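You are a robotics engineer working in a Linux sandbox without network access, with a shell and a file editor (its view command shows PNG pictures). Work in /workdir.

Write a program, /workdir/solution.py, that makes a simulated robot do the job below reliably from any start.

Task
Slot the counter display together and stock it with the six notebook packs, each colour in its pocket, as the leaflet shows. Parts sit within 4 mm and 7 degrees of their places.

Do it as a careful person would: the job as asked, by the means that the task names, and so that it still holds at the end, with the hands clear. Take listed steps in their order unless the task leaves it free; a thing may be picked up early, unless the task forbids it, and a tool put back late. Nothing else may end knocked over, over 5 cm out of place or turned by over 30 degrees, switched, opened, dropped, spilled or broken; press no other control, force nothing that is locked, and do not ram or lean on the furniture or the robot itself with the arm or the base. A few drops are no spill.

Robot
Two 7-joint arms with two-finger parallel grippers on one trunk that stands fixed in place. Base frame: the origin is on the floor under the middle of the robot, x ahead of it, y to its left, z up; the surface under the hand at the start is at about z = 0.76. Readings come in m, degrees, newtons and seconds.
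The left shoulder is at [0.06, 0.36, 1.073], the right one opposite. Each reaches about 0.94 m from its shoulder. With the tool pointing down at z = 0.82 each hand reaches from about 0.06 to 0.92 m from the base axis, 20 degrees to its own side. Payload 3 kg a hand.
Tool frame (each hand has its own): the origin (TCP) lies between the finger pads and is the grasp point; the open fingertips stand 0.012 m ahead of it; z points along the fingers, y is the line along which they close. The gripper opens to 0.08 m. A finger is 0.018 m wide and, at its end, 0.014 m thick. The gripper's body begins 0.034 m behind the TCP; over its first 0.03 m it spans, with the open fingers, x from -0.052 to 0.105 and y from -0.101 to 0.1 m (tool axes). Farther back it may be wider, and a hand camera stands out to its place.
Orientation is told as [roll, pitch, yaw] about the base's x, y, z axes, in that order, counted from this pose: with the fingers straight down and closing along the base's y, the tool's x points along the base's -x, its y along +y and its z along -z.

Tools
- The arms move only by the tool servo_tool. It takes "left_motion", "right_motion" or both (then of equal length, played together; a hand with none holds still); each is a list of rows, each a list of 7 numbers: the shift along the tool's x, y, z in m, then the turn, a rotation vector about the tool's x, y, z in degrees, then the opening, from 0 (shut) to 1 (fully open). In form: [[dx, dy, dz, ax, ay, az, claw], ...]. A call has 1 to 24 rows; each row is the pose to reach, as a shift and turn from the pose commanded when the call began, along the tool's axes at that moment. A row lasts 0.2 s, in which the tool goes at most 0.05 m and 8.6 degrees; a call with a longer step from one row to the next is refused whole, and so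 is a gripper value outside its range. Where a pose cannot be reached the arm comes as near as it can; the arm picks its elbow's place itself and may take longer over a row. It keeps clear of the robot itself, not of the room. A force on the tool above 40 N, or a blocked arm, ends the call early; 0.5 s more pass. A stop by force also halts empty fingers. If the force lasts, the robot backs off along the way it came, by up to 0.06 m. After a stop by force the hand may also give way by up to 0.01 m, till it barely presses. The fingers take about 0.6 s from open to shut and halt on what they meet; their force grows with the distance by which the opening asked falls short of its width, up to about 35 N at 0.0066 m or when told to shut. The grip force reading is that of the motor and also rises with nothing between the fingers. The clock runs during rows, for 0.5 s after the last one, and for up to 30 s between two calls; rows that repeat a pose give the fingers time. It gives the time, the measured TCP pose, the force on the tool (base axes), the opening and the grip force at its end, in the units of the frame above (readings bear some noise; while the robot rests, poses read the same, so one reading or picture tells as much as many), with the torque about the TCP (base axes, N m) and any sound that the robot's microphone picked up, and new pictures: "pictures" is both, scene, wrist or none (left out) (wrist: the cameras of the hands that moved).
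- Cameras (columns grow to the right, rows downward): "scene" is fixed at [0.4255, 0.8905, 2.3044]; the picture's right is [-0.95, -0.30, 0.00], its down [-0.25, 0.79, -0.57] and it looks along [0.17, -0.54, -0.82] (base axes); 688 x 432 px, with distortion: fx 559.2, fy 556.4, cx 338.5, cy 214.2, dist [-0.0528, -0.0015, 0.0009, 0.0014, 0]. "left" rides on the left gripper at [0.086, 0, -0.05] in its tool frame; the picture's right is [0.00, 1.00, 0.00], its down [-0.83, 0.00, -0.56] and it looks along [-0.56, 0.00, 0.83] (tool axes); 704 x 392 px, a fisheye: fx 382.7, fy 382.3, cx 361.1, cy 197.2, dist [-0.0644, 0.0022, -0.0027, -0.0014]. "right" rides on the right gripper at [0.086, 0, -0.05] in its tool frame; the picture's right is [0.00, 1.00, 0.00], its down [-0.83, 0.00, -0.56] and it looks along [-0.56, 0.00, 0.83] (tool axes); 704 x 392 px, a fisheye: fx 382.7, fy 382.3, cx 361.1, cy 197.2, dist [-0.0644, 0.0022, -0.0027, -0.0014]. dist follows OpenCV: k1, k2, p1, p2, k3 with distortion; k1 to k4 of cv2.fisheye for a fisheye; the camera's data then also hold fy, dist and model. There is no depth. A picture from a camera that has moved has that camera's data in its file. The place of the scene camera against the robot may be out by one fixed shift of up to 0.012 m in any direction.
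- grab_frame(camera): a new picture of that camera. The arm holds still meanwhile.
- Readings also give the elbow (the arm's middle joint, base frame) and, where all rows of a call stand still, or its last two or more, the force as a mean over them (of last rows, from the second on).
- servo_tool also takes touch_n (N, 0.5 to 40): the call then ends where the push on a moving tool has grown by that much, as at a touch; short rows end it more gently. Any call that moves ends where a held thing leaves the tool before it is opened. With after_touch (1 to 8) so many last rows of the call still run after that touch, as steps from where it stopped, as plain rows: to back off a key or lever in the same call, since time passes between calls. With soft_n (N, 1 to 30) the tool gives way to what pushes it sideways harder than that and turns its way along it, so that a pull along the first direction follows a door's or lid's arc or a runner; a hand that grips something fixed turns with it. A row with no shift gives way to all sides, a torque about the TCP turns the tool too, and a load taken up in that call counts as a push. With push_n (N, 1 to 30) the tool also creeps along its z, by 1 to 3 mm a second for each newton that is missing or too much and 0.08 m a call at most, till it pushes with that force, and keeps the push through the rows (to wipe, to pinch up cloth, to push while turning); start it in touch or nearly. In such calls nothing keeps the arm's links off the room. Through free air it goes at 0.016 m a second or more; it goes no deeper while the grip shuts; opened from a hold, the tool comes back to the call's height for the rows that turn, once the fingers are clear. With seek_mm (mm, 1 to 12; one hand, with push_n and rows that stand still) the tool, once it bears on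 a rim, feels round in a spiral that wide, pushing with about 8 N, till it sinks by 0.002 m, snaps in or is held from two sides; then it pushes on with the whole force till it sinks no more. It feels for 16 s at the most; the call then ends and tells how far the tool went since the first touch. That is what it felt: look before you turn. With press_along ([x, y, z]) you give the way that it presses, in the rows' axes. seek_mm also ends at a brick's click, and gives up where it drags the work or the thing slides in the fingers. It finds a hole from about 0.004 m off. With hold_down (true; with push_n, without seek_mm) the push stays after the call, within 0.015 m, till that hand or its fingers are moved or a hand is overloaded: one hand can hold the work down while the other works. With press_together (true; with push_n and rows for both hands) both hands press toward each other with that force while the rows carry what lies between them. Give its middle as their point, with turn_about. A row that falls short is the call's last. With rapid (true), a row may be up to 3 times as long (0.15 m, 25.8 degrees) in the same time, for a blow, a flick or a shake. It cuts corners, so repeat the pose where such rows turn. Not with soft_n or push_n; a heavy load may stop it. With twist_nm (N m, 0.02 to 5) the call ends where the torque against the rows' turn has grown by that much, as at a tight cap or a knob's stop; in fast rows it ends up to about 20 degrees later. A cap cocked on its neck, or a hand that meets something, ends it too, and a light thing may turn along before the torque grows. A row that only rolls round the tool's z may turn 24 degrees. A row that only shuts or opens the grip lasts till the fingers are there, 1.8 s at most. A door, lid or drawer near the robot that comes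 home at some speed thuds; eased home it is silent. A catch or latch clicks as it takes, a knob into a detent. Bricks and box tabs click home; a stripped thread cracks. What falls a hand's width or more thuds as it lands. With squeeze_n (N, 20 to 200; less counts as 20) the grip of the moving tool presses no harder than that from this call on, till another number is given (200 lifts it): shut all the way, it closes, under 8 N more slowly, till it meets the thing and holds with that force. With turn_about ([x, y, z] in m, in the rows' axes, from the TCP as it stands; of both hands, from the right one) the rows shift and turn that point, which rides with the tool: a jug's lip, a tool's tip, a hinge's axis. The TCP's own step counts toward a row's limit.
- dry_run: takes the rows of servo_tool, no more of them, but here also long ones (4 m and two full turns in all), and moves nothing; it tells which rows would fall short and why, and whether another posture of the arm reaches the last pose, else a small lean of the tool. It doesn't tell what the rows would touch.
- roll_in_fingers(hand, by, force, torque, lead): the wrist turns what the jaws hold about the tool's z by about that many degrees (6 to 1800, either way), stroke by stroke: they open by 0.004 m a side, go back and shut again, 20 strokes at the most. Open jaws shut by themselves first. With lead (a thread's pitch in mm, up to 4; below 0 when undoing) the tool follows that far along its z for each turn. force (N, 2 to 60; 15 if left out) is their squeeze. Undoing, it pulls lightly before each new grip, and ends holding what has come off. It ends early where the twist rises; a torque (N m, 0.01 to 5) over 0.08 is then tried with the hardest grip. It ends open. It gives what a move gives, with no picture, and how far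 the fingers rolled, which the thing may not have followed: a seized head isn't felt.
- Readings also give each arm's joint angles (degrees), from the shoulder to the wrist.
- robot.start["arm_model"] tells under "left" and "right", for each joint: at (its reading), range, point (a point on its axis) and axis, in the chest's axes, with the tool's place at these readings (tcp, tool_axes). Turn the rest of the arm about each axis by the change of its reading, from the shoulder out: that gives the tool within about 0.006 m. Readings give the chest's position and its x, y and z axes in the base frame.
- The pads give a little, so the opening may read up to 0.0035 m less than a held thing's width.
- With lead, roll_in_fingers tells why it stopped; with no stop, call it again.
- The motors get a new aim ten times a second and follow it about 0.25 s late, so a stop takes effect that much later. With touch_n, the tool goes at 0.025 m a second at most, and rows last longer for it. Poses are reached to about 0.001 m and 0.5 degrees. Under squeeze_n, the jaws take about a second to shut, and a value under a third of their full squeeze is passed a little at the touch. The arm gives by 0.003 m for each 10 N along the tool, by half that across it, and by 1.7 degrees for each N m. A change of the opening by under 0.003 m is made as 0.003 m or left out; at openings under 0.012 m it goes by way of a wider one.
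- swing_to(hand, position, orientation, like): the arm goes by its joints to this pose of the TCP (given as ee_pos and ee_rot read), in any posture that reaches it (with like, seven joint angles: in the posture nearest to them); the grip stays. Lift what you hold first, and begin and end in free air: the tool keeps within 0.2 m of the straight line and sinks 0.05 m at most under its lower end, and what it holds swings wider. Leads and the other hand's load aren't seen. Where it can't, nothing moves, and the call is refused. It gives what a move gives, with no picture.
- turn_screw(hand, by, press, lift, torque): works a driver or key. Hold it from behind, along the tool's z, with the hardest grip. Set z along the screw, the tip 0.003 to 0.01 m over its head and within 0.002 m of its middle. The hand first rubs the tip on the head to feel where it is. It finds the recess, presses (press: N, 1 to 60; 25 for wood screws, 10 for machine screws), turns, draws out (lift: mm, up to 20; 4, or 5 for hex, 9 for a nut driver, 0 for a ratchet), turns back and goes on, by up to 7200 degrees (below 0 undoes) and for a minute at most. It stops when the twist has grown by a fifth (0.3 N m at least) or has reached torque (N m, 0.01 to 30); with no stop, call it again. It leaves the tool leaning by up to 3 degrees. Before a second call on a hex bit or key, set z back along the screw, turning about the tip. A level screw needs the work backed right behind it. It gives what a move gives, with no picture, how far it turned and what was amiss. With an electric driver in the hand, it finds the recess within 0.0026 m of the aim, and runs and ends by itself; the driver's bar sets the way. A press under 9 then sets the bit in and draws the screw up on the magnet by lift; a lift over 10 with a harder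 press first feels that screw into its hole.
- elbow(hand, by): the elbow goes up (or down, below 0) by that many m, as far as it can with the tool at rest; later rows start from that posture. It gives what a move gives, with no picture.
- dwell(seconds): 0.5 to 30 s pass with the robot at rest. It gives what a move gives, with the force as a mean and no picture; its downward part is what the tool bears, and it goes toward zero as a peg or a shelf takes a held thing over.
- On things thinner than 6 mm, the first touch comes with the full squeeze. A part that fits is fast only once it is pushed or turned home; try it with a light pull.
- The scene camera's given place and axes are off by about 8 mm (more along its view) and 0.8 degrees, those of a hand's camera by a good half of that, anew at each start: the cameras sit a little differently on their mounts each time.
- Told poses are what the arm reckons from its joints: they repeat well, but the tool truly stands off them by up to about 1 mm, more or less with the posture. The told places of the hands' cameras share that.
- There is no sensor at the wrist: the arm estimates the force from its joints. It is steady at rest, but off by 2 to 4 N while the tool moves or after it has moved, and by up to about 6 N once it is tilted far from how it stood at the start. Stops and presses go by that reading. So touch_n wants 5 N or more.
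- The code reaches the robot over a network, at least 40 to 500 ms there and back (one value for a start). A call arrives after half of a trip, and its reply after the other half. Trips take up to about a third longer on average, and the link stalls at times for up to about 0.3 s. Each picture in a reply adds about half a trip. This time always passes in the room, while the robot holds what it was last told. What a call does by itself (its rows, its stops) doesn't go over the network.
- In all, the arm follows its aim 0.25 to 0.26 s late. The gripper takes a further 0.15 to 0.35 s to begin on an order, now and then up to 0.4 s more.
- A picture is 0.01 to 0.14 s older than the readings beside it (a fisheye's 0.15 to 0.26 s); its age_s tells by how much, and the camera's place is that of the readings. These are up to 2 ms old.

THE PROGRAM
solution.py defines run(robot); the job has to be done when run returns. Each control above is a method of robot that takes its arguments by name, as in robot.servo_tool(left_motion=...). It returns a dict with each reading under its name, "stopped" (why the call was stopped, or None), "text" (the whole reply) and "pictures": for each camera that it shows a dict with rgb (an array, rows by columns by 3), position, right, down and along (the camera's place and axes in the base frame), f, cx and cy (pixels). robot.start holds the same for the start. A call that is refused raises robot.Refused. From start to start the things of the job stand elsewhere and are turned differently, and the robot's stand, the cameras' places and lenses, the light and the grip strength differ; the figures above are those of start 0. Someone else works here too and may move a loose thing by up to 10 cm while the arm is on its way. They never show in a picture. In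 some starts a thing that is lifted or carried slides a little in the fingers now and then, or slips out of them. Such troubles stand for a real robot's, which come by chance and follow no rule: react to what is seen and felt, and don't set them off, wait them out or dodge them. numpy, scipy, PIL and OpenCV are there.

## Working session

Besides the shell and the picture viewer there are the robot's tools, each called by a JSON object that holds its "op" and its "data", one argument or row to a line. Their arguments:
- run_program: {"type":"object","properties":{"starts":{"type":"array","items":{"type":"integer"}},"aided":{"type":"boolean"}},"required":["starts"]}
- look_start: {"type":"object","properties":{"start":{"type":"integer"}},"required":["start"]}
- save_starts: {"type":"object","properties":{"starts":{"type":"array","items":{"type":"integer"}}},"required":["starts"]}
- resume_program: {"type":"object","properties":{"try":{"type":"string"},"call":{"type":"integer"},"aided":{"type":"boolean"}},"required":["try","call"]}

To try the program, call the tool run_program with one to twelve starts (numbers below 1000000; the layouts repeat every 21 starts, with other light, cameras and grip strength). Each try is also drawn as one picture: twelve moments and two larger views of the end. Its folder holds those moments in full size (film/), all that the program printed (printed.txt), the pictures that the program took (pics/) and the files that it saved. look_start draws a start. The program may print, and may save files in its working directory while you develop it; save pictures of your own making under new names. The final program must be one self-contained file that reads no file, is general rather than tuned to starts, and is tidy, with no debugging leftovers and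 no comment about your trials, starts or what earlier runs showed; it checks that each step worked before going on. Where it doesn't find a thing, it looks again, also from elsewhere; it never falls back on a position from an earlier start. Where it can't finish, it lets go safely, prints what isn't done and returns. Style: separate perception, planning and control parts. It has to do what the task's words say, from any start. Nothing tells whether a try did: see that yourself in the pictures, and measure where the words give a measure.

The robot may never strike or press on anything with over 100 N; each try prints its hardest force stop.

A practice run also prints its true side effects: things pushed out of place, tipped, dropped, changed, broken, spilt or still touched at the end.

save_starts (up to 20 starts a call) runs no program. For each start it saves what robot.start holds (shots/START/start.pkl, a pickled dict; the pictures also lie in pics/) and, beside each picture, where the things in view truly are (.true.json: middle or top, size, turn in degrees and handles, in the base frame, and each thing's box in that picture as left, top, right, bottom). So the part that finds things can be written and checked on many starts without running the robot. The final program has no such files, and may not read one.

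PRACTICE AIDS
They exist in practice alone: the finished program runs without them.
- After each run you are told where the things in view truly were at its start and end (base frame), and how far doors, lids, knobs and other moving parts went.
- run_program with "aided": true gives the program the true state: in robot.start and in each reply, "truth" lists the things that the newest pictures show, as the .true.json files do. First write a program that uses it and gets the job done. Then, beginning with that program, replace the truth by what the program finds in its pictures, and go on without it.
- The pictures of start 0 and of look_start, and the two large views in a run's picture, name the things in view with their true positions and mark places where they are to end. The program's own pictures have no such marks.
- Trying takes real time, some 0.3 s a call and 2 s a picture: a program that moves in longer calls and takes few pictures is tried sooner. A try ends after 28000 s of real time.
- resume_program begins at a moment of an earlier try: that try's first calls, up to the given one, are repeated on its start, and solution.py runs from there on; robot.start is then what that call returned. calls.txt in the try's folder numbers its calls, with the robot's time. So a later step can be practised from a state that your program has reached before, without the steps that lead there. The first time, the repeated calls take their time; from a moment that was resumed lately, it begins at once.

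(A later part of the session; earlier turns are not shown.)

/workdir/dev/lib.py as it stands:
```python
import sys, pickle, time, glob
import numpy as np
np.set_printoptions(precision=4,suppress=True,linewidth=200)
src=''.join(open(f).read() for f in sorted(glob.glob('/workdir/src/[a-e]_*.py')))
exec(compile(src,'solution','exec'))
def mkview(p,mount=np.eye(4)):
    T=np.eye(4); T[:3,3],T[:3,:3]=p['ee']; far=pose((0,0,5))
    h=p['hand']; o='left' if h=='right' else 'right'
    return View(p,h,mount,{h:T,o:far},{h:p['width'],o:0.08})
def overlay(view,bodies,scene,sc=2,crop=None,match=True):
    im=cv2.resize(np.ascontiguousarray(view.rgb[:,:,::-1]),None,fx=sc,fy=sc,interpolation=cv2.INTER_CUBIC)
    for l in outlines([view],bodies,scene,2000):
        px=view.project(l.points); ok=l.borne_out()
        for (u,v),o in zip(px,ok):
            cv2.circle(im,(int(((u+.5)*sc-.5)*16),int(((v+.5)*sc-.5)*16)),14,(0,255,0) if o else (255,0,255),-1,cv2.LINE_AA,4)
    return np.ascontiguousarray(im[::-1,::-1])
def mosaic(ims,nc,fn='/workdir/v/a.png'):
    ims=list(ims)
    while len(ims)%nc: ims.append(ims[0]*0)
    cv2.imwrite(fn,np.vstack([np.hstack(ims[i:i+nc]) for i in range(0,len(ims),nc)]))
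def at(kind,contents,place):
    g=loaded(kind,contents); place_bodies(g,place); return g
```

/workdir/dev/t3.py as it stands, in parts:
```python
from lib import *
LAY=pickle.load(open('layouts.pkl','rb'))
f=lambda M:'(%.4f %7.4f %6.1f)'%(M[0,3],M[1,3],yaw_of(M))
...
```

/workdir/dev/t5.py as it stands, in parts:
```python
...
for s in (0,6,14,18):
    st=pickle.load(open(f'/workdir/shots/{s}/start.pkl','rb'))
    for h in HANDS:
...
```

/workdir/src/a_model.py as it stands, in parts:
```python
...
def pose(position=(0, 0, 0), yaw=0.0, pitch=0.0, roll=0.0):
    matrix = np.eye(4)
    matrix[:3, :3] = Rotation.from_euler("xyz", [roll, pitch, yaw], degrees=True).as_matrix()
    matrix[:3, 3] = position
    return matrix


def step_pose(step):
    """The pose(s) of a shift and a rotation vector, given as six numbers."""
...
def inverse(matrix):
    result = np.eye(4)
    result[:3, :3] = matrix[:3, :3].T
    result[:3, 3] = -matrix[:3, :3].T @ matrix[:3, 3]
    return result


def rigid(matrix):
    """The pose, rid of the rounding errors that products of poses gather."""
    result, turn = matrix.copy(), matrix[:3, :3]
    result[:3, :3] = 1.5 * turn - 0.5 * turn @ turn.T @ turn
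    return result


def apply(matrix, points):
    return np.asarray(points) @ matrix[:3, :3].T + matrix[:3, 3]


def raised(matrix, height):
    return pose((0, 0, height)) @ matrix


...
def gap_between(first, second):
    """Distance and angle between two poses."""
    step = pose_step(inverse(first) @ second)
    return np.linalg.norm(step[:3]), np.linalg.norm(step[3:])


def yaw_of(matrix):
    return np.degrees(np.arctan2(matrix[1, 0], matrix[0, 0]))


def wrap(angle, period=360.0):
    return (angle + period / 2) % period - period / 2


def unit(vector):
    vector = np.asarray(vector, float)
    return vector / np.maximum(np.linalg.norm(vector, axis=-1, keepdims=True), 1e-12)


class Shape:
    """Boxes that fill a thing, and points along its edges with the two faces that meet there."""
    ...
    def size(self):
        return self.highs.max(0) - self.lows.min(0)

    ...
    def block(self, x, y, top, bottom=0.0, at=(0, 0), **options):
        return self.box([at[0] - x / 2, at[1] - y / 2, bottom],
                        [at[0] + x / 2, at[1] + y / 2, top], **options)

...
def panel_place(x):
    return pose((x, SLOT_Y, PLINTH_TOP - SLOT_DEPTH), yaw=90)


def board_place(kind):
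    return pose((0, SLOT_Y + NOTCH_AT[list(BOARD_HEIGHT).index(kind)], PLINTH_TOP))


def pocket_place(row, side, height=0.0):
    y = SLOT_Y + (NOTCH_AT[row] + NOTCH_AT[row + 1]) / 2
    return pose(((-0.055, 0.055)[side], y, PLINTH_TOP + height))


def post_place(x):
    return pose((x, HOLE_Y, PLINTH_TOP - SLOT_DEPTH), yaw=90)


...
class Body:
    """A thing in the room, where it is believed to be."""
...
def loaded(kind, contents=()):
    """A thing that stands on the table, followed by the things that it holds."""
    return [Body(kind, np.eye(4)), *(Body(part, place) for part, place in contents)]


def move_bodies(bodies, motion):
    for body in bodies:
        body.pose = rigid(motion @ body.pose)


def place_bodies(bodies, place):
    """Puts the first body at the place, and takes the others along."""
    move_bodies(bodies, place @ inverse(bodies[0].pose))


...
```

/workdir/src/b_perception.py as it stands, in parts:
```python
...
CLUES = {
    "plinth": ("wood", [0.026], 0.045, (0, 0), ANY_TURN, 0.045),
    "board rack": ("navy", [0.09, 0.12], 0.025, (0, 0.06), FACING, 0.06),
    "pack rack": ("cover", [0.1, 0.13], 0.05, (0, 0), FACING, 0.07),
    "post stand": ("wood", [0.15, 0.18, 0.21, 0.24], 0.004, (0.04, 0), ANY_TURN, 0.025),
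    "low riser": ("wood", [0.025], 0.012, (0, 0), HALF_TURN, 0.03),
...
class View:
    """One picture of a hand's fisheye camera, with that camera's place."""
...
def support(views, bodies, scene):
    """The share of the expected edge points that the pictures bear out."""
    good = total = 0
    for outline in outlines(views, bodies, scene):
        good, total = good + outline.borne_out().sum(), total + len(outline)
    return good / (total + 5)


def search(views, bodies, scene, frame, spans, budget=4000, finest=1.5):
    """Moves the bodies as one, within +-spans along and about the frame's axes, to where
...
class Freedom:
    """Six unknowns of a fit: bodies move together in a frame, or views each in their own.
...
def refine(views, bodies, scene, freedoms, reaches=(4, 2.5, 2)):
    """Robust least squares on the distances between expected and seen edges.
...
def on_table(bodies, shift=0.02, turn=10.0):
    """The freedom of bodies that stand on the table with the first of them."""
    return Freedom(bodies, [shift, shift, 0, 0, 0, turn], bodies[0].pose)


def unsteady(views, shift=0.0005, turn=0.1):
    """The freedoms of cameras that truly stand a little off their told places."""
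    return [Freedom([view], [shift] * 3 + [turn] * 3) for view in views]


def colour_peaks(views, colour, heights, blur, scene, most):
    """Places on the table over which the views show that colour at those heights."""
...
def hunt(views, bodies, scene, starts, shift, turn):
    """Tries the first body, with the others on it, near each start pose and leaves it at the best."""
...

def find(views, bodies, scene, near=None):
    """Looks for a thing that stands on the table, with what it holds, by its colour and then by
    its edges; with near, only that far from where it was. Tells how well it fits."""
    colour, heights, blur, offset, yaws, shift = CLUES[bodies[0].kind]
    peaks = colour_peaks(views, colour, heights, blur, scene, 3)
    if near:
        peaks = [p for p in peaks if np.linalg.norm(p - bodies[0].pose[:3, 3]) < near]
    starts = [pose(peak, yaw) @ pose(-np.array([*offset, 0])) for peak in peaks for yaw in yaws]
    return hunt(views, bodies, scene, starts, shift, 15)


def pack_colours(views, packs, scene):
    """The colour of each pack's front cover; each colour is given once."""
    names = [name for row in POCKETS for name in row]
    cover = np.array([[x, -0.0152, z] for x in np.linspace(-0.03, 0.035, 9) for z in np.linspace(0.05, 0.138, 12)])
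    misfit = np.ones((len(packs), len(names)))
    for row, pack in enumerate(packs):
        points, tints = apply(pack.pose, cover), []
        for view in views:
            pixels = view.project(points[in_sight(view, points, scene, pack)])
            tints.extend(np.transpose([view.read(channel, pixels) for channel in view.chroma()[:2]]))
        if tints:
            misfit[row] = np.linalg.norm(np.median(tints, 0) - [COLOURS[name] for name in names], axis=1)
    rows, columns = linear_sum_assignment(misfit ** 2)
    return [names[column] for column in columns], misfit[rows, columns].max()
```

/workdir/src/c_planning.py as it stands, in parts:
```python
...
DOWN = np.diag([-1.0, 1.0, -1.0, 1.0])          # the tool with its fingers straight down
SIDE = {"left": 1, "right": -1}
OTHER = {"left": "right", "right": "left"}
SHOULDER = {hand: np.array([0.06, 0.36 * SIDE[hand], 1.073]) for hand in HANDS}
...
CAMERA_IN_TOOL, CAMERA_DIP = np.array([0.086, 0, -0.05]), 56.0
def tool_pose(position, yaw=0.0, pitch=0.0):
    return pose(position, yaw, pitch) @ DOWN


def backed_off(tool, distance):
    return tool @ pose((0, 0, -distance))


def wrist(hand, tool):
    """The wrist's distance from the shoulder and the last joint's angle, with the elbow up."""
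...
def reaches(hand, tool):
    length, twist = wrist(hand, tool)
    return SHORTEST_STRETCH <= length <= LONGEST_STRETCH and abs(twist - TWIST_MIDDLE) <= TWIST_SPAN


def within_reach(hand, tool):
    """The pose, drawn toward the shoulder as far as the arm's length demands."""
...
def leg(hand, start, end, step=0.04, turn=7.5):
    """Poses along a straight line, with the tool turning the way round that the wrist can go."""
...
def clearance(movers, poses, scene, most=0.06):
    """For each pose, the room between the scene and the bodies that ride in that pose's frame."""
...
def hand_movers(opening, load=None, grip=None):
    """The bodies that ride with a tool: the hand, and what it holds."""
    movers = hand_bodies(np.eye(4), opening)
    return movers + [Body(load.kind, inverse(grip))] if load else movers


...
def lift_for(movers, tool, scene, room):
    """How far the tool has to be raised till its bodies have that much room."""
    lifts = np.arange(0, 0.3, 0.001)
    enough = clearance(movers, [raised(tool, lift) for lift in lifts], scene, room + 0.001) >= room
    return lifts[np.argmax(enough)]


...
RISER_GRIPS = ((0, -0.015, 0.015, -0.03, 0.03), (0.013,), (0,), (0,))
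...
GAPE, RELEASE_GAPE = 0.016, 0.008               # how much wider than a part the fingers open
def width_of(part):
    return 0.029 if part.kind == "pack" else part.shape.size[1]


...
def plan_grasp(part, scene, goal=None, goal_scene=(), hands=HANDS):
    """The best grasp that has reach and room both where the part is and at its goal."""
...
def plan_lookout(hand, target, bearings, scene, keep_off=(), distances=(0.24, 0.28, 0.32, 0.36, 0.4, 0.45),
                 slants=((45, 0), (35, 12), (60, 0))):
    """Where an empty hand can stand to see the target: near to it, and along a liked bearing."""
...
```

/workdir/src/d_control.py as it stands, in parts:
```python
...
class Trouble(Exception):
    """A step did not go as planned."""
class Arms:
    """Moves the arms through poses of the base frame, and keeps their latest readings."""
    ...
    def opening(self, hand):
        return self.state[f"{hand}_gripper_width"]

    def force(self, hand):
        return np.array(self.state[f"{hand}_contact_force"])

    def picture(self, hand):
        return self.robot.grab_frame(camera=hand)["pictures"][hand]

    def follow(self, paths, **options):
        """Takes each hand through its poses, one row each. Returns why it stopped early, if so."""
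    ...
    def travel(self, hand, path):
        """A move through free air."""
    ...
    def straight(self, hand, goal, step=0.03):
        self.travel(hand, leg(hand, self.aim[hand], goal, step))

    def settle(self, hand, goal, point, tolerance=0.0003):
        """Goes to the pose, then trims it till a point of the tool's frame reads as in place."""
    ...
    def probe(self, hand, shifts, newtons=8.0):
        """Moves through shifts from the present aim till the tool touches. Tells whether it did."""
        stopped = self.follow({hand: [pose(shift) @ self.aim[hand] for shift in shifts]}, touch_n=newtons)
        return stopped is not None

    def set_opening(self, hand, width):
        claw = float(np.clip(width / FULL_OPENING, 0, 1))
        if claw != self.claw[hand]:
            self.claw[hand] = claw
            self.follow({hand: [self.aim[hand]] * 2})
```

```bash
cd /workdir; cat >> src/c_planning.py <<'EOF'


SITE_X, SITE_YAW = 0.55, -90.0


def plan_site(plinth, scene):
    """Where the display is to be built: facing the robot, in reach of both hands, clear of the racks."""
    sites = [pose((SITE_X, y, TABLE_Z), SITE_YAW) for y in np.arange(-0.12, 0.121, 0.01)]
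    deep = Body("plinth", pose((0, 0.05, 0)), Shape().block(*plinth.shape.size[:2] + (0, 0.1), PLINTH_TOP))
    room = clearance([deep], sites, scene, 0.09)
    return sites[int(np.argmax(room - 0.2 * np.abs([site[1, 3] for site in sites])))]


def plan_slide(plinth, site, scene):
    """The plinth's poses on its way to the site; it turns as soon as it has room to."""
    start, turn = plinth.pose, wrap(yaw_of(site) - yaw_of(plinth.pose))
    options = []
    for early in (0.0, 0.4, 0.7, 1.0):
        shift = site[:3, 3] - start[:3, 3]
        corners = [(start[:3, 3], 0), (start[:3, 3] + early * shift, 0), (site[:3, 3], turn)]
        path = [start]
        for (here, first), (there, last) in zip(corners, corners[1:]):
            count = int(np.ceil(max(np.linalg.norm(there - here) / 0.012, abs(last - first) / 4)))
            path += [pose(here + (there - here) * share, yaw_of(start) + first + (last - first) * share)
                     for share in np.arange(1, count + 1) / count]
        options.append((clearance([Body("plinth", np.eye(4))], path[2:] or path, scene, 0.02).min(), path))
    return max(options, key=lambda option: round(option[0], 3))[1]


PRESS_POINTS = [(x * 0.118, y * 0.08, PLINTH_TOP + FINGER_TIP)
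                for x, y in itertools.product((-1, 0, 1), repeat=2) if x or y]


def plan_stroke(slide, scene):
    """Fingertips on the plinth's top take it along its way as far as they can: both hands,
    or one alone while the other cannot reach. Returns each hand's poses."""
    movers, runs = hand_movers(0.0), {hand: [] for hand in HANDS}
    for hand, point, yaw in itertools.product(HANDS, PRESS_POINTS, (-90, -45, 0, -135)):
        tools = [tool_pose(apply(place, point), yaw * SIDE[hand]) for place in slide]
        tools = list(itertools.takewhile(lambda tool: reaches(hand, tool), tools))
        if tools:
            free = clearance(movers, tools, scene, 0.01) >= 0.008
            runs[hand].append(tools[:np.argmin(np.r_[free, False])])
    best, most = None, min(3, len(slide) - 1)
    for left, right in itertools.product(runs["left"], runs["right"]):
        count = min(len(left), len(right))
        if count > most:
            between = np.array([inverse(b) @ a for a, b in zip(left, right)])
            apart = np.array([a[:3, 3] - b[:3, 3] for a, b in zip(left, right)])
            free = (clearance(movers, between, movers) >= 0.055) & (apart[:, 1] > 0.7 * np.abs(apart[:, 0]))
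            count = np.argmin(np.r_[free, False])
            if count + np.linalg.norm(apart[0]) > most + 0.5 * (best is None):
                best, most = {"left": left[:count], "right": right[:count]}, count + np.linalg.norm(apart[0])
    if best is None:
        heading = unit(slide[-1][:3, 3] - slide[0][:3, 3])
        singles = [(run[0][:3, 3] @ heading, hand, run[:7]) for hand in HANDS for run in runs[hand] if len(run) > 3]
        if singles:
            _, hand, run = max(singles, key=lambda single: single[0])
            best = {hand: run}
    return best


def table_spots(near, span):
    """Places on the strip of table in front of the racks, the nearest first."""
    spots = [pose((x, y, TABLE_Z), yaw) for x in np.arange(0.39, 0.55, 0.025) for y in np.arange(*span, 0.025)
             for yaw in (0, 90) if yaw or x > 0.41]
    return sorted(spots, key=lambda spot: np.linalg.norm(spot[:3, 3] - near))


LONGEST_PULL, LARGEST_TURN = 0.04, 20.0         # well short of putting a rack out of place


def plan_pull(rack, scene):
    """Where a rack can be drawn to bring its parts nearer. The stand also turns to face the arm."""
    origin, yaw = rack.pose[:3, 3], yaw_of(rack.pose)
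    way, turn = -rack.pose[:3, 1], 0.0
    if rack.kind == "post stand":
        way = unit((SHOULDER["left" if origin[1] > 0 else "right"] - origin) * (1, 1, 0))
        turn = wrap(np.degrees(np.arctan2(way[1], way[0])) + 90 - yaw, 180)
        turn = np.clip(turn, -LARGEST_TURN, LARGEST_TURN)
    for share in (1.0, 0.75, 0.5, 0.25, 0.0):
        goal = pose(origin + way * LONGEST_PULL * share, yaw + turn)
        if clearance([Body(rack.kind, np.eye(4))], goal, scene)[0] >= 0.008:
            return goal
    return None
EOF
cat > src/e_job.py <<'EOF'


# ======================================================================================
# JOB
# ======================================================================================

REST = {hand: tool_pose((0.38, 0.42 * SIDE[hand], 1.06)) for hand in HANDS}
SURVEYS = (
    (("left", (0.4, 0.22, 1.12), 0, 0), ("left", (0.6, 0.25, 1.12), 0, 0),
     ("right", (0.4, -0.2, 1.12), 0, 0), ("right", (0.62, -0.2, 1.13), -25, 0),
     ("right", (0.74, -0.4, 1.13), 10, -10)),
    (("left", (0.42, 0.45, 1.15), -50, 0), ("left", (0.66, 0.3, 1.15), -90, 0),
     ("left", (0.42, 0.15, 1.15), 30, 0), ("right", (0.42, -0.15, 1.15), -30, 0),
     ("right", (0.45, -0.5, 1.15), 40, 0), ("right", (0.72, -0.2, 1.15), -40, -10)),
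)
GOOD_FIT = 0.5


class Table:
    """What stands where, as far as the pictures have shown. A group is a thing on the table,
    followed by the parts that it holds."""

    def __init__(self):
        self.mounts = {hand: np.eye(4) for hand in HANDS}
        self.display = loaded("plinth")
        self.racks = [loaded("board rack", BOARD_RACK), loaded("pack rack", PACK_RACK),
                      loaded("post stand", POST_STAND)]
        self.loose = []

    @property
    def groups(self):
        return [self.display, *self.racks, *self.loose]

    def scene(self, without=()):
        return [body for group in self.groups for body in group if body not in without]

    def group_of(self, body):
        return next(group for group in self.groups if body in group)

    def remove(self, body):
        self.group_of(body).remove(body)
        self.loose = [group for group in self.loose if group]

    def read(self, views):
        """Finds the whole kit. Returns the name of something that it could not find, if any."""
        scene = []
        for group in [self.display, *self.racks]:
            find(views, group, scene)
            scene += group
            if support(views, group, scene) < 0.7 * GOOD_FIT:
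                return group[0].kind
        self.loose = []
        self.calibrate(views, self.groups)
        wanted = ["low riser", "tall riser"] * 2
        while wanted:
            riser = find_loose(views, set(wanted), self.scene())
            if riser is None:
                return wanted[0]
            wanted.remove(riser.kind)
            self.loose.append([riser])
        self.calibrate(views, self.groups)
        packs = self.racks[1][1:]
        for pack, colour in zip(packs, pack_colours(views, packs, self.scene())):
            pack.name = f"{colour} pack"
        return None

    def calibrate(self, views, groups):
        """Finds how each camera truly sits on its hand, from its views of things of known shape."""
        mounts = {hand: Freedom([view for view in views if view.hand == hand], [0.002] * 3 + [0.5] * 3)
                  for hand in HANDS}
        for view in views:
            view.pose = view.told @ self.mounts[view.hand]
        refine(views, [body for group in groups for body in group], self.scene(),
               [*mounts.values(), *map(on_table, groups), *unsteady(views)], (6, 4, 2.5, 2))
        for hand, freedom in mounts.items():
            self.mounts[hand] = self.mounts[hand] @ step_pose(freedom.moved)

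    def confirm(self, views, group, span=0.012, held=()):
        """Looks for a group near where it was. Tells whether it is there."""
        before, scene = group[0].pose, [*self.scene(), *held]
        level = pose((*before[:2, 3], TABLE_Z), yaw_of(before))
        place_bodies(group, level)
        search(views, group, scene, level, [span, span, 0, 0, 0, 300 * span], budget=1500)
        refine(views, group, scene, [on_table(group), *unsteady(views)])
        if support(views, group, scene) >= GOOD_FIT:
            return True
        place_bodies(group, level)
        return False

    def find_again(self, views, group):
        """Looks far and wide for a group that is no longer where it was."""
        before, others = group[0].pose, self.scene(without=group)
        starts = [before @ pose((x, y, 0), yaw) for x, y, yaw in
                  itertools.product((-0.08, 0, 0.08), (-0.08, 0, 0.08), (-30, 0, 30))]
        for look in (lambda: hunt(views, group, others, starts, 0.04, 15), lambda: find(views, group, others)):
            look()
            if support(views, group, self.scene()) >= GOOD_FIT:
                return True
            place_bodies(group, before)
        return False

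    def measure_part(self, views, part, span=0.004):
        """Fits one part on its own, beside the group that it stands in."""
        scene, frame = self.scene(), part.pose
        search(views, [part], scene, frame, [span, span / 2, span, 0, 0, 0], budget=1500)
        refine(views, [part], scene, [Freedom([part], [0.002, 0.001, 0.001, 1, 0.5, 0.5], part.pose)])
        return support(views, [part], scene) >= 0.7 * GOOD_FIT

    def measure_held(self, views, part, tool, span):
        """Fits a held part and the display at once; the first view is that of the holding hand."""
        scene = [*self.scene(), part]
        search(views, [part], scene, tool, [span, 0, span, 0, 1000 * span, 0])
        refine(views, [*self.display, part], scene,
               [Freedom([part], [0.003, 0.0003, 0.003, 0.4, 3, 0.4], tool),
                Freedom(self.display, [0.002, 0.002, 0.001, 0.15, 0.15, 0.5], self.display[0].pose),
                *unsteady(views[1:], 0.001, 0.3)])
        return support(views, [part], scene) >= 0.8 * GOOD_FIT


def leaflet():
    """The leaflet's steps: the name of each part, and its place on the plinth."""
    steps = [("panel", panel_place(x)) for x in SLOT_X]
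    steps += [(kind, board_place(kind)) for kind in BOARD_HEIGHT]
    steps += [(kind, pocket_place(row, side)) for row, kind in ((1, "low riser"), (2, "tall riser"))
              for side in (0, 1)]
    steps += [(f"{colour} pack", pocket_place(row, side, POCKET_FLOOR[row]))
              for row, colours in enumerate(POCKETS) for side, colour in enumerate(colours)]
    return steps + [("post", post_place(x)) for x in HOLE_X] + [("header", HEADER_PLACE)]


class Job:
    def __init__(self, robot):
        self.arms, self.table = Arms(robot), Table()
        self.held = {}                  # hand: (part, the tool's pose in the part's frame)
        self.steps = leaflet()
        self.site, self.pulled = None, []

    # ---- Moving and looking

    def view(self, hand):
        arms = self.arms
        return View(arms.picture(hand), hand, self.table.mounts[hand],
                    {h: arms.tool(h) for h in HANDS}, {h: arms.opening(h) for h in HANDS})

    def movers(self, hand):
        return hand_movers(self.arms.opening(hand), *self.held.get(hand, ()))

    def hand_at(self, hand, tool=None):
        bodies = self.movers(hand)
        move_bodies(bodies, self.arms.aim[hand] if tool is None else tool)
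        return bodies

    def go(self, hand, goal):
        """Takes a hand and its load along a free route; an idle hand in the way goes to rest first."""
        other, start = OTHER[hand], self.arms.aim[hand]
        path, room = route(hand, start, goal, self.movers(hand), self.table.scene())
        if room < -0.002:
            raise Trouble(f"there is no free way for the {hand} hand")
        if other not in self.held and goal is not REST[hand]:
            if clearance(self.movers(hand), path, self.hand_at(other), 0.08).min() < 0.065:
                self.go(other, REST[other])
        self.arms.travel(hand, path)

    def look_from(self, hand, tool):
        self.arms.set_opening(hand, FULL_OPENING)
        self.go(hand, tool)
        return self.view(hand)

    def look_at(self, hand, target, bearings, **options):
        """A view of the target by an empty hand, whose bearings count toward the other side."""
        keep_off = self.hand_at(OTHER[hand]) if OTHER[hand] in self.held else []
        tool = plan_lookout(hand, target, [-SIDE[hand] * bearing for bearing in bearings],
                            self.table.scene(), keep_off, **options)
        if tool is None:
            raise Trouble(f"the {hand} hand finds no place to look from")
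        return self.look_from(hand, tool)

    def survey(self):
        views = []
        for hand in HANDS:
            self.arms.straight(hand, raised(self.arms.aim[hand], 1.12 - self.arms.aim[hand][2, 3]))
        for stations in SURVEYS:
            for hand in HANDS:
                self.arms.straight(OTHER[hand], raised(REST[OTHER[hand]], 0.06), 0.045)
                for _, position, yaw, pitch in (station for station in stations if station[0] == hand):
                    self.arms.straight(hand, tool_pose(position, yaw, pitch), 0.045)
                    views.append(self.view(hand))
            missing = self.table.read(views)
            if missing is None:
                return
        raise Trouble(f"the {missing} was not found")

    def locate(self, group, views, span=0.012):
        """Makes sure of a group's place from these views, or else from further ones."""
        held = [body for hand in self.held for body in self.hand_at(hand)[2:]]
        if self.table.confirm(views, group, span, held):
            return
        target = group[0].middle
        hands = sorted((hand for hand in HANDS if hand not in self.held), key=lambda h: -SIDE[h] * target[1])
        views = []
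        for bearings in ((0, 30), (60, 90), (-40, -20)):
            views.append(self.look_at(hands[0], target, bearings, distances=(0.42, 0.48, 0.55), slants=((58, 0), (45, 0))))
            if self.table.find_again(views, group):
                return
        raise Trouble(f"the {group[0].name} is lost")

    # ---- Taking and putting down

    def take(self, part, plan):
        """Grips a part. The plan gives the grasp for the part's present place."""
        group = self.table.group_of(part)
        for _ in range(6):
            grasp = plan()
            if grasp is None:
                raise Trouble(f"the {part.name} cannot be gripped where it is")
            hand, before = grasp.hand, part.pose
            above = within_reach(hand, backed_off(grasp.tool(part), 0.065))
            views = [self.look_from(hand, above)]
            self.locate(group, views)
            if gap_between(before, part.pose)[0] > 0.008 or gap_between(before, part.pose)[1] > 5:
                continue
            if part is not group[0] and not self.table.measure_part(views, part):
                raise Trouble(f"the {part.name} is not in its rack")
            if self.close_on(part, grasp):
                return hand
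        raise Trouble(f"the {part.name} could not be gripped")

    def close_on(self, part, grasp):
        arms, hand, tool, width = self.arms, grasp.hand, grasp.tool(part), width_of(part)
        arms.set_opening(hand, width + GAPE + 0.004 * grasp.lean)
        arms.straight(hand, within_reach(hand, backed_off(tool, 0.035)))
        stopped = arms.follow({hand: leg(hand, arms.aim[hand], tool, 0.005)}, touch_n=8)
        if not stopped:
            arms.settle(hand, tool, np.zeros(3), 0.0006)
            arms.set_opening(hand, 0)
            if -0.004 < arms.opening(hand) - width < 0.003 and arms.opening(hand) > 0.002:
                self.held[hand] = part, grasp.grip
                return True
            arms.set_opening(hand, width + GAPE)
        arms.straight(hand, within_reach(hand, backed_off(tool, 0.04)))
        return False

    def lift_out(self, hand):
        part, grip = self.held[hand]
        self.table.remove(part)
        up = (self.arms.aim[hand] @ inverse(grip))[:3, 2]
        self.arms.straight(hand, pose(0.035 * up) @ self.arms.aim[hand], 0.008)

    def let_go(self, hand):
        part, grip = self.held.pop(hand)
        self.arms.set_opening(hand, width_of(part) + RELEASE_GAPE)
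        away = raised(backed_off(self.arms.aim[hand], 0.035), 0.01)
        self.arms.straight(hand, within_reach(hand, away), 0.012)

    def lower(self, hand, distance, newtons=8.0):
        """Goes down that far, gently at first and at last. Returns how much of the way is left."""
        start = self.arms.tool(hand)[2, 3]
        depths = np.linspace(0, distance, int(np.ceil(distance / 0.0012)) + 1)[1:]
        if len(depths) > 20:
            depths = np.r_[depths[:7], np.linspace(depths[7], depths[-8], 8), depths[-7:]]
        self.arms.probe(hand, [-depth * EZ for depth in depths], newtons)
        return distance - (start - self.arms.tool(hand)[2, 3])

    # ---- Making room

    def frame_at_site(self):
        return [Body("plinth", self.site), *(Body(kind, self.site @ place) for kind, place in self.steps
                                             if kind == "panel" or kind in BOARD_HEIGHT),
                *self.table.display[1:]]

    def clear_away(self, zone):
        """Sets aside the risers that stand in the zone, or too near to the display to be gripped."""
        def fine(riser, others, room):
            return (clearance([Body(riser.kind, np.eye(4))], riser.pose, zone)[0] >= room
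                    and plan_grasp(riser, others + self.frame_at_site()) is not None)

        def plan(riser):
            others = self.table.scene(without=[riser])
            span = sorted(rack[0].pose[1, 3] for rack in self.table.racks[:2])
            for spot in table_spots(riser.pose[:3, 3], (span[0] - 0.05, span[1] + 0.05)):
                if clearance([Body(riser.kind, np.eye(4))], spot, others)[0] >= 0.055:
                    if fine(Body(riser.kind, spot), others, 0.05):
                        options = [(plan_grasp(riser, others, goal, others), goal)
                                   for goal in (spot, spot @ pose(yaw=180))]
                        options = [option for option in options if option[0]]
                        if options:
                            grasp, goals[riser] = min(options, key=lambda option: option[0].cost)
                            return grasp
            return None

        goals = {}
        for _ in range(8):
            fixed = [body for rack in self.table.racks for body in rack]
            risers = [riser for riser, in self.table.loose if not fine(riser, fixed, 0.02)]
            if not risers:
                return
            riser = max(risers, key=lambda r: (plan_grasp(r, self.table.scene()) is not None, r.middle[2]))
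            hand = self.take(riser, lambda: plan(riser))
            self.lift_out(hand)
            self.go(hand, raised(goals[riser] @ self.held[hand][1], 0.015))
            self.lower(hand, 0.017)
            riser.pose = goals[riser]
            self.table.loose.append([riser])
            self.let_go(hand)
        raise Trouble("the risers could not be set aside")

    def bring_plinth(self):
        """Slides the plinth to where both hands reach all of it, and turns it to face the robot."""
        table, plinth = self.table, self.table.display[0]
        racks = [body for rack in table.racks for body in rack]
        self.site = plan_site(plinth, racks)
        for _ in range(12):
            distance, angle = gap_between(plinth.pose, self.site)
            if distance < 0.015 and angle < 4:
                return
            slide = plan_slide(plinth, self.site, racks)
            self.clear_away([Body("plinth", place) for place in slide[::2] + slide[-1:]])
            stroke = plan_stroke(slide, table.scene(without=[plinth]))
            if stroke is None:
                break
            self.drag_plinth(stroke, slide)
        raise Trouble("the plinth could not be brought within reach")

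    def drag_plinth(self, stroke, slide):
        arms, plinth = self.arms, self.table.display[0]
        for hand in HANDS:
            if hand not in stroke:
                self.go(hand, REST[hand])
        for hand, tools in stroke.items():
            arms.set_opening(hand, 0)
            self.go(hand, raised(tools[0], 0.04))
        self.locate(self.table.display, [self.view(hand) for hand in stroke])
        if gap_between(plinth.pose, slide[0])[0] > 0.008:
            return
        press = {hand: [raised(tool, -0.0045) for tool in tools] for hand, tools in stroke.items()}
        down = {hand: [raised(tools[0], lift) for lift in (0.03, 0.015, 0.007, 0.004, 0.002, 0)]
                for hand, tools in press.items()}
        if not arms.follow(down) and all(arms.force(hand)[2] > 5 for hand in stroke):
            arms.follow(press)
            plinth.pose = slide[min(map(len, stroke.values())) - 1]
        arms.follow({hand: [raised(arms.aim[hand], lift) for lift in (0.01, 0.04, 0.07, 0.1)] for hand in stroke})
        self.locate(self.table.display, [self.view(hand) for hand in stroke], 0.04)

    def calibrate(self):
        plinth, views = self.table.display[0], []
        for hand in HANDS:
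            for bearing, distance in ((0, 0.24), (85, 0.3), (160, 0.24), (60, 0.2)):
                views.append(self.look_at(hand, plinth.middle, (bearing, bearing - 20, bearing + 20),
                                          distances=distance + np.array([0, 0.04, 0.08, 0.14]), slants=((60, 0),)))
        self.locate(self.table.display, views)
        self.table.calibrate(views, [self.table.display])

    def pull_rack(self, rack):
        """Draws a rack a little nearer by the foremost part in it."""
        table = self.table
        risers = [riser for riser, in table.loose]
        goal = plan_pull(rack[0], table.scene(without=[*rack, *risers]))
        if goal is None:
            return
        self.clear_away([Body(rack[0].kind, goal)])
        handle = min(rack[1:], key=lambda part: part.middle[0])
        hand = self.take(handle, lambda: plan_grasp(handle, table.scene()))
        goal = plan_pull(rack[0], table.scene(without=[*rack, *risers]))
        self.pulled.append(rack[0])
        if goal is not None:
            motion = goal @ inverse(rack[0].pose)
            self.arms.follow({hand: leg(hand, self.arms.aim[hand], motion @ self.arms.aim[hand], 0.004, 2)})
            move_bodies(rack, motion)
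        self.let_go(hand)

    # ---- Fitting a part

    def drop_height(self, part, place):
        """Fingers do not fit into a pocket, so a riser is let go from the pocket's mouth."""
        if "riser" not in part.kind:
            return 0.0
        wall = BOARD_HEIGHT["high board" if part.kind == "low riser" else "tall board"]
        return wall - part.shape.size[2] + RISER_GRIPS[1][0] + 0.003

    def fetch(self, name, place):
        """Takes the handiest part of that name out of its rack or off the table."""
        table = self.table

        def plan(part):
            goal = raised(table.display[0].pose @ place, self.drop_height(part, place))
            return plan_grasp(part, table.scene(), goal, table.scene(without=[part]))

        def choose():
            parts = [part for part in table.scene(without=table.display) if part.name == name]
            options = [(plan(part), part) for part in sorted(parts, key=lambda part: part.middle[0])]
            if name == "panel":
                return options[0]
            return min(options, key=lambda option: option[0].cost if option[0] else np.inf)

        grasp, part = choose()
        group = table.group_of(part)
        if (grasp is None or grasp.cost > 3) and part is not group[0] and group[0] not in self.pulled:
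            self.pull_rack(group)
            grasp, part = choose()
        hand = self.take(part, lambda: plan(part))
        self.lift_out(hand)
        return hand

    def watch(self, hand, target, kind):
        """The other hand's view of the place where the part goes in."""
        bearings = {"panel": (70, 55, 85), "post": (100, 115, 85)}.get(kind, (45, 30, 60))
        return self.look_at(OTHER[hand], target, bearings)

    def align(self, hand, place, lift, span, watcher=None):
        """Measures the held part against the display, then brings it that high over its place.
        Returns by how much its foot was off."""
        part, grip = self.held[hand]
        views = [self.view(hand), watcher or self.view(OTHER[hand])]
        tool = self.arms.tool(hand)
        part.pose = tool @ inverse(grip)
        self.locate(self.table.display, views, 0.004)
        if not self.table.measure_held(views, part, tool, span):
            raise Trouble(f"the {part.name} is not to be seen in the fingers")
        grip = inverse(part.pose) @ tool
        self.held[hand] = part, grip
        goal = self.table.display[0].pose @ raised(place, lift)
        foot = np.outer((-0.5, 0.5), part.shape.size * EX)
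        miss = np.abs(apply(goal, foot) - apply(part.pose, foot))[:, :2].max()
        self.arms.settle(hand, goal @ grip, apply(inverse(grip), foot[1]))
        return miss

    def insert(self, hand, place):
        table, arms = self.table, self.arms
        part, grip = self.held[hand]
        plinth, drop = table.display[0], self.drop_height(part, place)
        if part.kind == "panel":
            corner = pose((0.07, 0, 0))
            entering = place @ corner @ pose(pitch=2.5) @ inverse(corner)
        else:
            entering = place
        body = [Body(part.kind, np.eye(4))]
        high = max(drop, lift_for(body, plinth.pose @ entering, table.display, 0.014)) + 0.02
        low = max(drop, lift_for(body, plinth.pose @ entering, table.display, 0.004))
        self.go(hand, plinth.pose @ raised(entering, high) @ grip)
        watcher = self.watch(hand, apply(plinth.pose @ raised(entering, low), (0, 0, 0.02)), part.kind)
        self.align(hand, entering, low + 0.002, 0.012, watcher)
        for attempt in range(6):
            for _ in range(3):
                if self.align(hand, entering, low, 0.003) < 0.0012:
                    break
            if drop:
                left = self.lower(hand, low - drop) if low > drop else 0
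            elif part.kind == "panel":
                left = self.slot_in(hand, entering, place, low)
            else:
                left = self.lower(hand, low + 0.002) - 0.002
            if left < 0.002:
                return
            arms.straight(hand, raised(arms.aim[hand], low - drop - left), 0.01)
        raise Trouble(f"the {part.name} does not go in")

    def slot_in(self, hand, entering, place, lift):
        """A panel's back corner finds the slot first; then its foot follows and is levelled."""
        arms, display = self.arms, self.table.display[0].pose
        grip = self.held[hand][1]
        deep = SLOT_DEPTH - 0.012
        left = self.lower(hand, lift - deep, 6)
        for width in (0.002, 0.0035):
            if left > 0.003:
                across = display[:3, 0] * width
                sweep = [across * share - 0.0013 * EZ for share in np.sin(np.linspace(0, 2 * np.pi, 17))]
                arms.follow({hand: [pose(shift) @ arms.aim[hand] for shift in sweep]})
                left = self.lower(hand, left, 6)
        if left > 0.003:
            return left + deep
        level = arms.aim[hand] @ inverse(entering @ grip) @ place @ grip
        arms.follow({hand: leg(hand, arms.aim[hand], level, 0.002, 0.8)})
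        return self.lower(hand, deep + left + 0.002) - 0.002

    def check(self, hand, part, place):
        """Measures where the part has come to stand on the display."""
        table = self.table
        part.pose = table.display[0].pose @ place
        table.display.append(part)
        self.arms.set_opening(hand, FULL_OPENING)
        views = [self.view(hand), self.view(OTHER[hand])]
        self.locate(table.display, views, 0.004)
        seen = table.measure_part(views, part, 0.008)
        middle = pose(part.shape.middle)
        distance, angle = gap_between(table.display[0].pose @ place @ middle, part.pose @ middle)
        if not seen or distance > 0.003 or angle > 4:
            raise Trouble(f"the {part.name} does not sit in its place")

    def fit(self, name, place):
        hand = self.fetch(name, place)
        part = self.held[hand][0]
        self.insert(hand, place)
        self.let_go(hand)
        self.check(hand, part, place)

    def stages(self):
        yield self.survey
        yield self.bring_plinth
        yield self.calibrate
        for name, place in leaflet():
            yield lambda: (self.fit(name, place), self.steps.pop(0))


def run(robot):
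    job = Job(robot)
    for stage in job.stages():
        stage()
    for hand in HANDS:
        job.go(hand, REST[hand])
EOF
python - <<'EOF'
s=open('/workdir/src/b_perception.py').read()
s=s.replace('''def find(views, bodies, scene, near=None):
    """Looks for a thing that stands on the table, with what it holds, by its colour and then by
    its edges; with near, only that far from where it was. Tells how well it fits."""
    colour, heights, blur, offset, yaws, shift = CLUES[bodies[0].kind]
    peaks = colour_peaks(views, colour, heights, blur, scene, 3)
    if near:
        peaks = [p for p in peaks if np.linalg.norm(p - bodies[0].pose[:3, 3]) < near]
''','''def find(views, bodies, scene):
    """Looks for a thing that stands on the table, with what it holds, by its colour and then by
    its edges. Tells how well it fits."""
    colour, heights, blur, offset, yaws, shift = CLUES[bodies[0].kind]
    peaks = colour_peaks(views, colour, heights, blur, scene, 3)
''')
s=s.replace('''def pack_colours(''','''def find_loose(views, kinds, scene):
    """The best fitting loose thing of one of these kinds that is not yet part of the scene."""
    found = [(find(views, [body], scene), body) for body in (Body(kind, np.eye(4)) for kind in sorted(kinds))]
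    found = [(score, body) for score, body in found if support(views, [body], scene) > 0.55]
    return max(found, key=lambda result: result[0])[1] if found else None


def pack_colours(''')
s=s.replace("    return [names[column] for column in columns], misfit[rows, columns].max()","    return [names[column] for column in columns]")
s=s.replace("    rows, columns = linear_sum_assignment","    _, columns = linear_sum_assignment")
open('/workdir/src/b_perception.py','w').write(s)
EOF
cd dev; cat > paper.py <<'EOF'
# kinematic dry run of the whole job with perfect perception
from lib import *
LAY=pickle.load(open('layouts.pkl','rb'))
for s,p in {0:(.8946,-.356,-87),1:(.970,-.366,-99),9:(.933,-.388,-115),6:(.90,-.40,-110),15:(.93,-.40,-80),19:(.91,-.43,-100)}.items(): LAY[s]['post stand']=pose((*p[:2],.76),p[2])
class Fake:
    def __init__(s,st):
        s.start=st; s.T={h:pose(st[h+'_ee_pos'])@DOWN for h in HANDS}; s.w={h:.08 for h in HANDS}; s.n=0; s.rows=0; s.pics=0; s.worst=(1,''); s.grab=None
    def servo_tool(s,**kw):
        s.n+=1
        for h in HANDS:
            rows=kw.get(h+'_motion')
            if rows:
                P=[s.T[h]]+[s.T[h]@step_pose(r[:6]) for r in rows]; s.rows+=len(rows)
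                for a,b in zip(P,P[1:]):
                    d,an=gap_between(a,b); assert d<=.05 and an<=8.6,(d,an)
                    L,tw=wrist(h,b)
                    if L>.7145 or abs(tw+45)>162: print('   REACH',h,b[:3,3],round(L,4),round(tw))
                s.T[h]=rigid(P[-1]); s.w[h]=rows[-1][6]*.08
                if s.w[h]==0 and s.grab: s.w[h]=s.grab
                if h in job.held: s.w[h]=max(s.w[h],width_of(job.held[h][0]))
        if s.n>12:
            c=clearance(hand_movers(.08),inverse(s.T['right'])@s.T['left'],hand_movers(.08))[0]
            if c<.04: print('   HANDS',round(c,3))
        out={'stopped':None}
        for h in HANDS:
            out.update({h+'_ee_pos':s.T[h][:3,3],h+'_ee_rot':Rotation.from_matrix((s.T[h]@DOWN)[:3,:3]).as_euler('xyz',degrees=True),h+'_gripper_width':s.w[h],h+'_contact_force':[0,0,10]})
        return out
def view(self,hand): fake.pics+=1; return None
Job.view=view
def read(self,views):
    for g in [self.display,*self.racks]: place_bodies(g,L[g[0].kind])
    self.loose=[[Body(*r)] for r in L['risers']]
    for p,c in zip(self.racks[1][1:],['red','purple','pink','blue','orange','green']): p.name=c+' pack'
Table.read=read; Table.calibrate=lambda *a:None; Table.confirm=Table.measure_part=Table.measure_held=lambda *a,**k:True
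co=Job.close_on
def close_on(self,part,g):
    fake.grab=width_of(part); r=co(self,part,g); fake.grab=None
    pt=np.degrees(np.arccos(-g.grip[2,2])); cam=apply(g.grip,CAMERA_IN_TOOL)
    log.append(f"{part.name.replace(' ','')[:6]}:{g.hand[0]}{g.grip[0,3]*1e3:.0f}"+(f"p{pt:.0f}{'u' if cam[2]>g.grip[2,3]+.045 else 'd'}" if pt>1 else '')+('L' if g.lean else '')+(f"c{g.cost:.1f}" if g.cost>2.2 else ''))
    return r
Job.close_on=close_on
pr=Job.pull_rack
def pull(self,r): log.append('PULL['); pr(self,r); log.append(']')
Job.pull_rack=pull
dp=Job.drag_plinth
def drag(self,st,sl): log.append('drag%d:%d/%d'%(len(st),min(map(len,st.values())),len(sl))); dp(self,st,sl)
Job.drag_plinth=drag
ro=route
def route(*a):
    p,r=ro(*a)
    if r<.002: log.append('room%.0f'%(r*1e3))
    return p,r
for s in map(int,sys.argv[1:]):
    L=LAY[s]; fake=Fake(pickle.load(open(f'/workdir/shots/{s}/start.pkl','rb'))); job=Job(fake); log=[]; t=time.time()
    try:
        for stage in job.stages(): stage()
    except Trouble as e: log.append('TROUBLE '+str(e))
    print(s,job.site[:2,3],' '.join(log),f'| {fake.n} calls {fake.pics} pics {time.time()-t:.0f}s')
EOF
python paper.py 0 1 18
```

```text
Traceback (most recent call last):
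  File "/workdir/dev/paper.py", line 56, in <module>
    for stage in job.stages(): stage()
                               ~~~~~^^
  File "solution", line 1475, in bring_plinth
  File "/workdir/dev/paper.py", line 46, in drag
    def drag(self,st,sl): log.append('drag%d:%d/%d'%(len(st),min(map(len,st.values())),len(sl))); dp(self,st,sl)
                                                                                                  ~~^^^^^^^^^^^^
  File "solution", line 1492, in drag_plinth
  File "solution", line 1114, in follow
  File "/workdir/dev/paper.py", line 15, in servo_tool
    d,an=gap_between(a,b); assert d<=.05 and an<=8.6,(d,an)
                                  ^^^^^^^^^^^^^^^^^^
AssertionError: (np.float64(0.5477491832429204), np.float64(89.99999999999999))
```

```bash
cd /workdir; python - <<'EOF'
s=open('src/e_job.py').read()
s=s.replace('''        for hand in HANDS:
            if hand not in stroke:
                self.go(hand, REST[hand])
        for hand, tools in stroke.items():
            arms.set_opening(hand, 0)
            self.go(hand, raised(tools[0], 0.04))
''','''        self.go("right", REST["right"])
        for hand in HANDS:
            arms.set_opening(hand, 0)
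            self.go(hand, raised(stroke[hand][0], 0.04) if hand in stroke else REST[hand], False)
''')
s=s.replace("def go(self, hand, goal):","def go(self, hand, goal, first_right=True):")
s=s.replace("if other not in self.held and goal is not REST[hand]:","if first_right and other not in self.held and goal is not REST[hand]:")
open('src/e_job.py','w').write(s)
EOF
cd dev; python paper.py 0 1 18 2>&1 | cut -c1-700
```

```text
0 [ 0.55 -0.05] tallri:r0 lowris:l0 drag1:7/35 drag1:7/29 drag2:20/23 drag2:4/4 panel:l57 panel:l57 PULL[ lowris:l0 priceb:l-58Lc2.6 ] panel:l57 priceb:l-68Lc3.2 lowboa:l-68Lc3.2 highbo:l-68 tallbo:l-58L lowris:l0 lowris:l0 tallri:r0 tallri:r0 PULL[ TROUBLE the red pack cannot be gripped where it is | 282 calls 117 pics 6s
1 [ 0.55 -0.06] lowris:r0 lowris:r30 drag1:7/20 drag1:7/14 drag2:8/8 panel:l57 panel:l57 PULL[ priceb:l-58Lc2.6 ] panel:l57 priceb:l-68Lc3.2 lowboa:l-68Lc3.3 highbo:l-68 TROUBLE the tall board cannot be gripped where it is | 179 calls 72 pics 4s
18 [0.55 0.06] lowris:l0 lowris:r0 TROUBLE the tall riser cannot be gripped where it is | 31 calls 7 pics 1s
```

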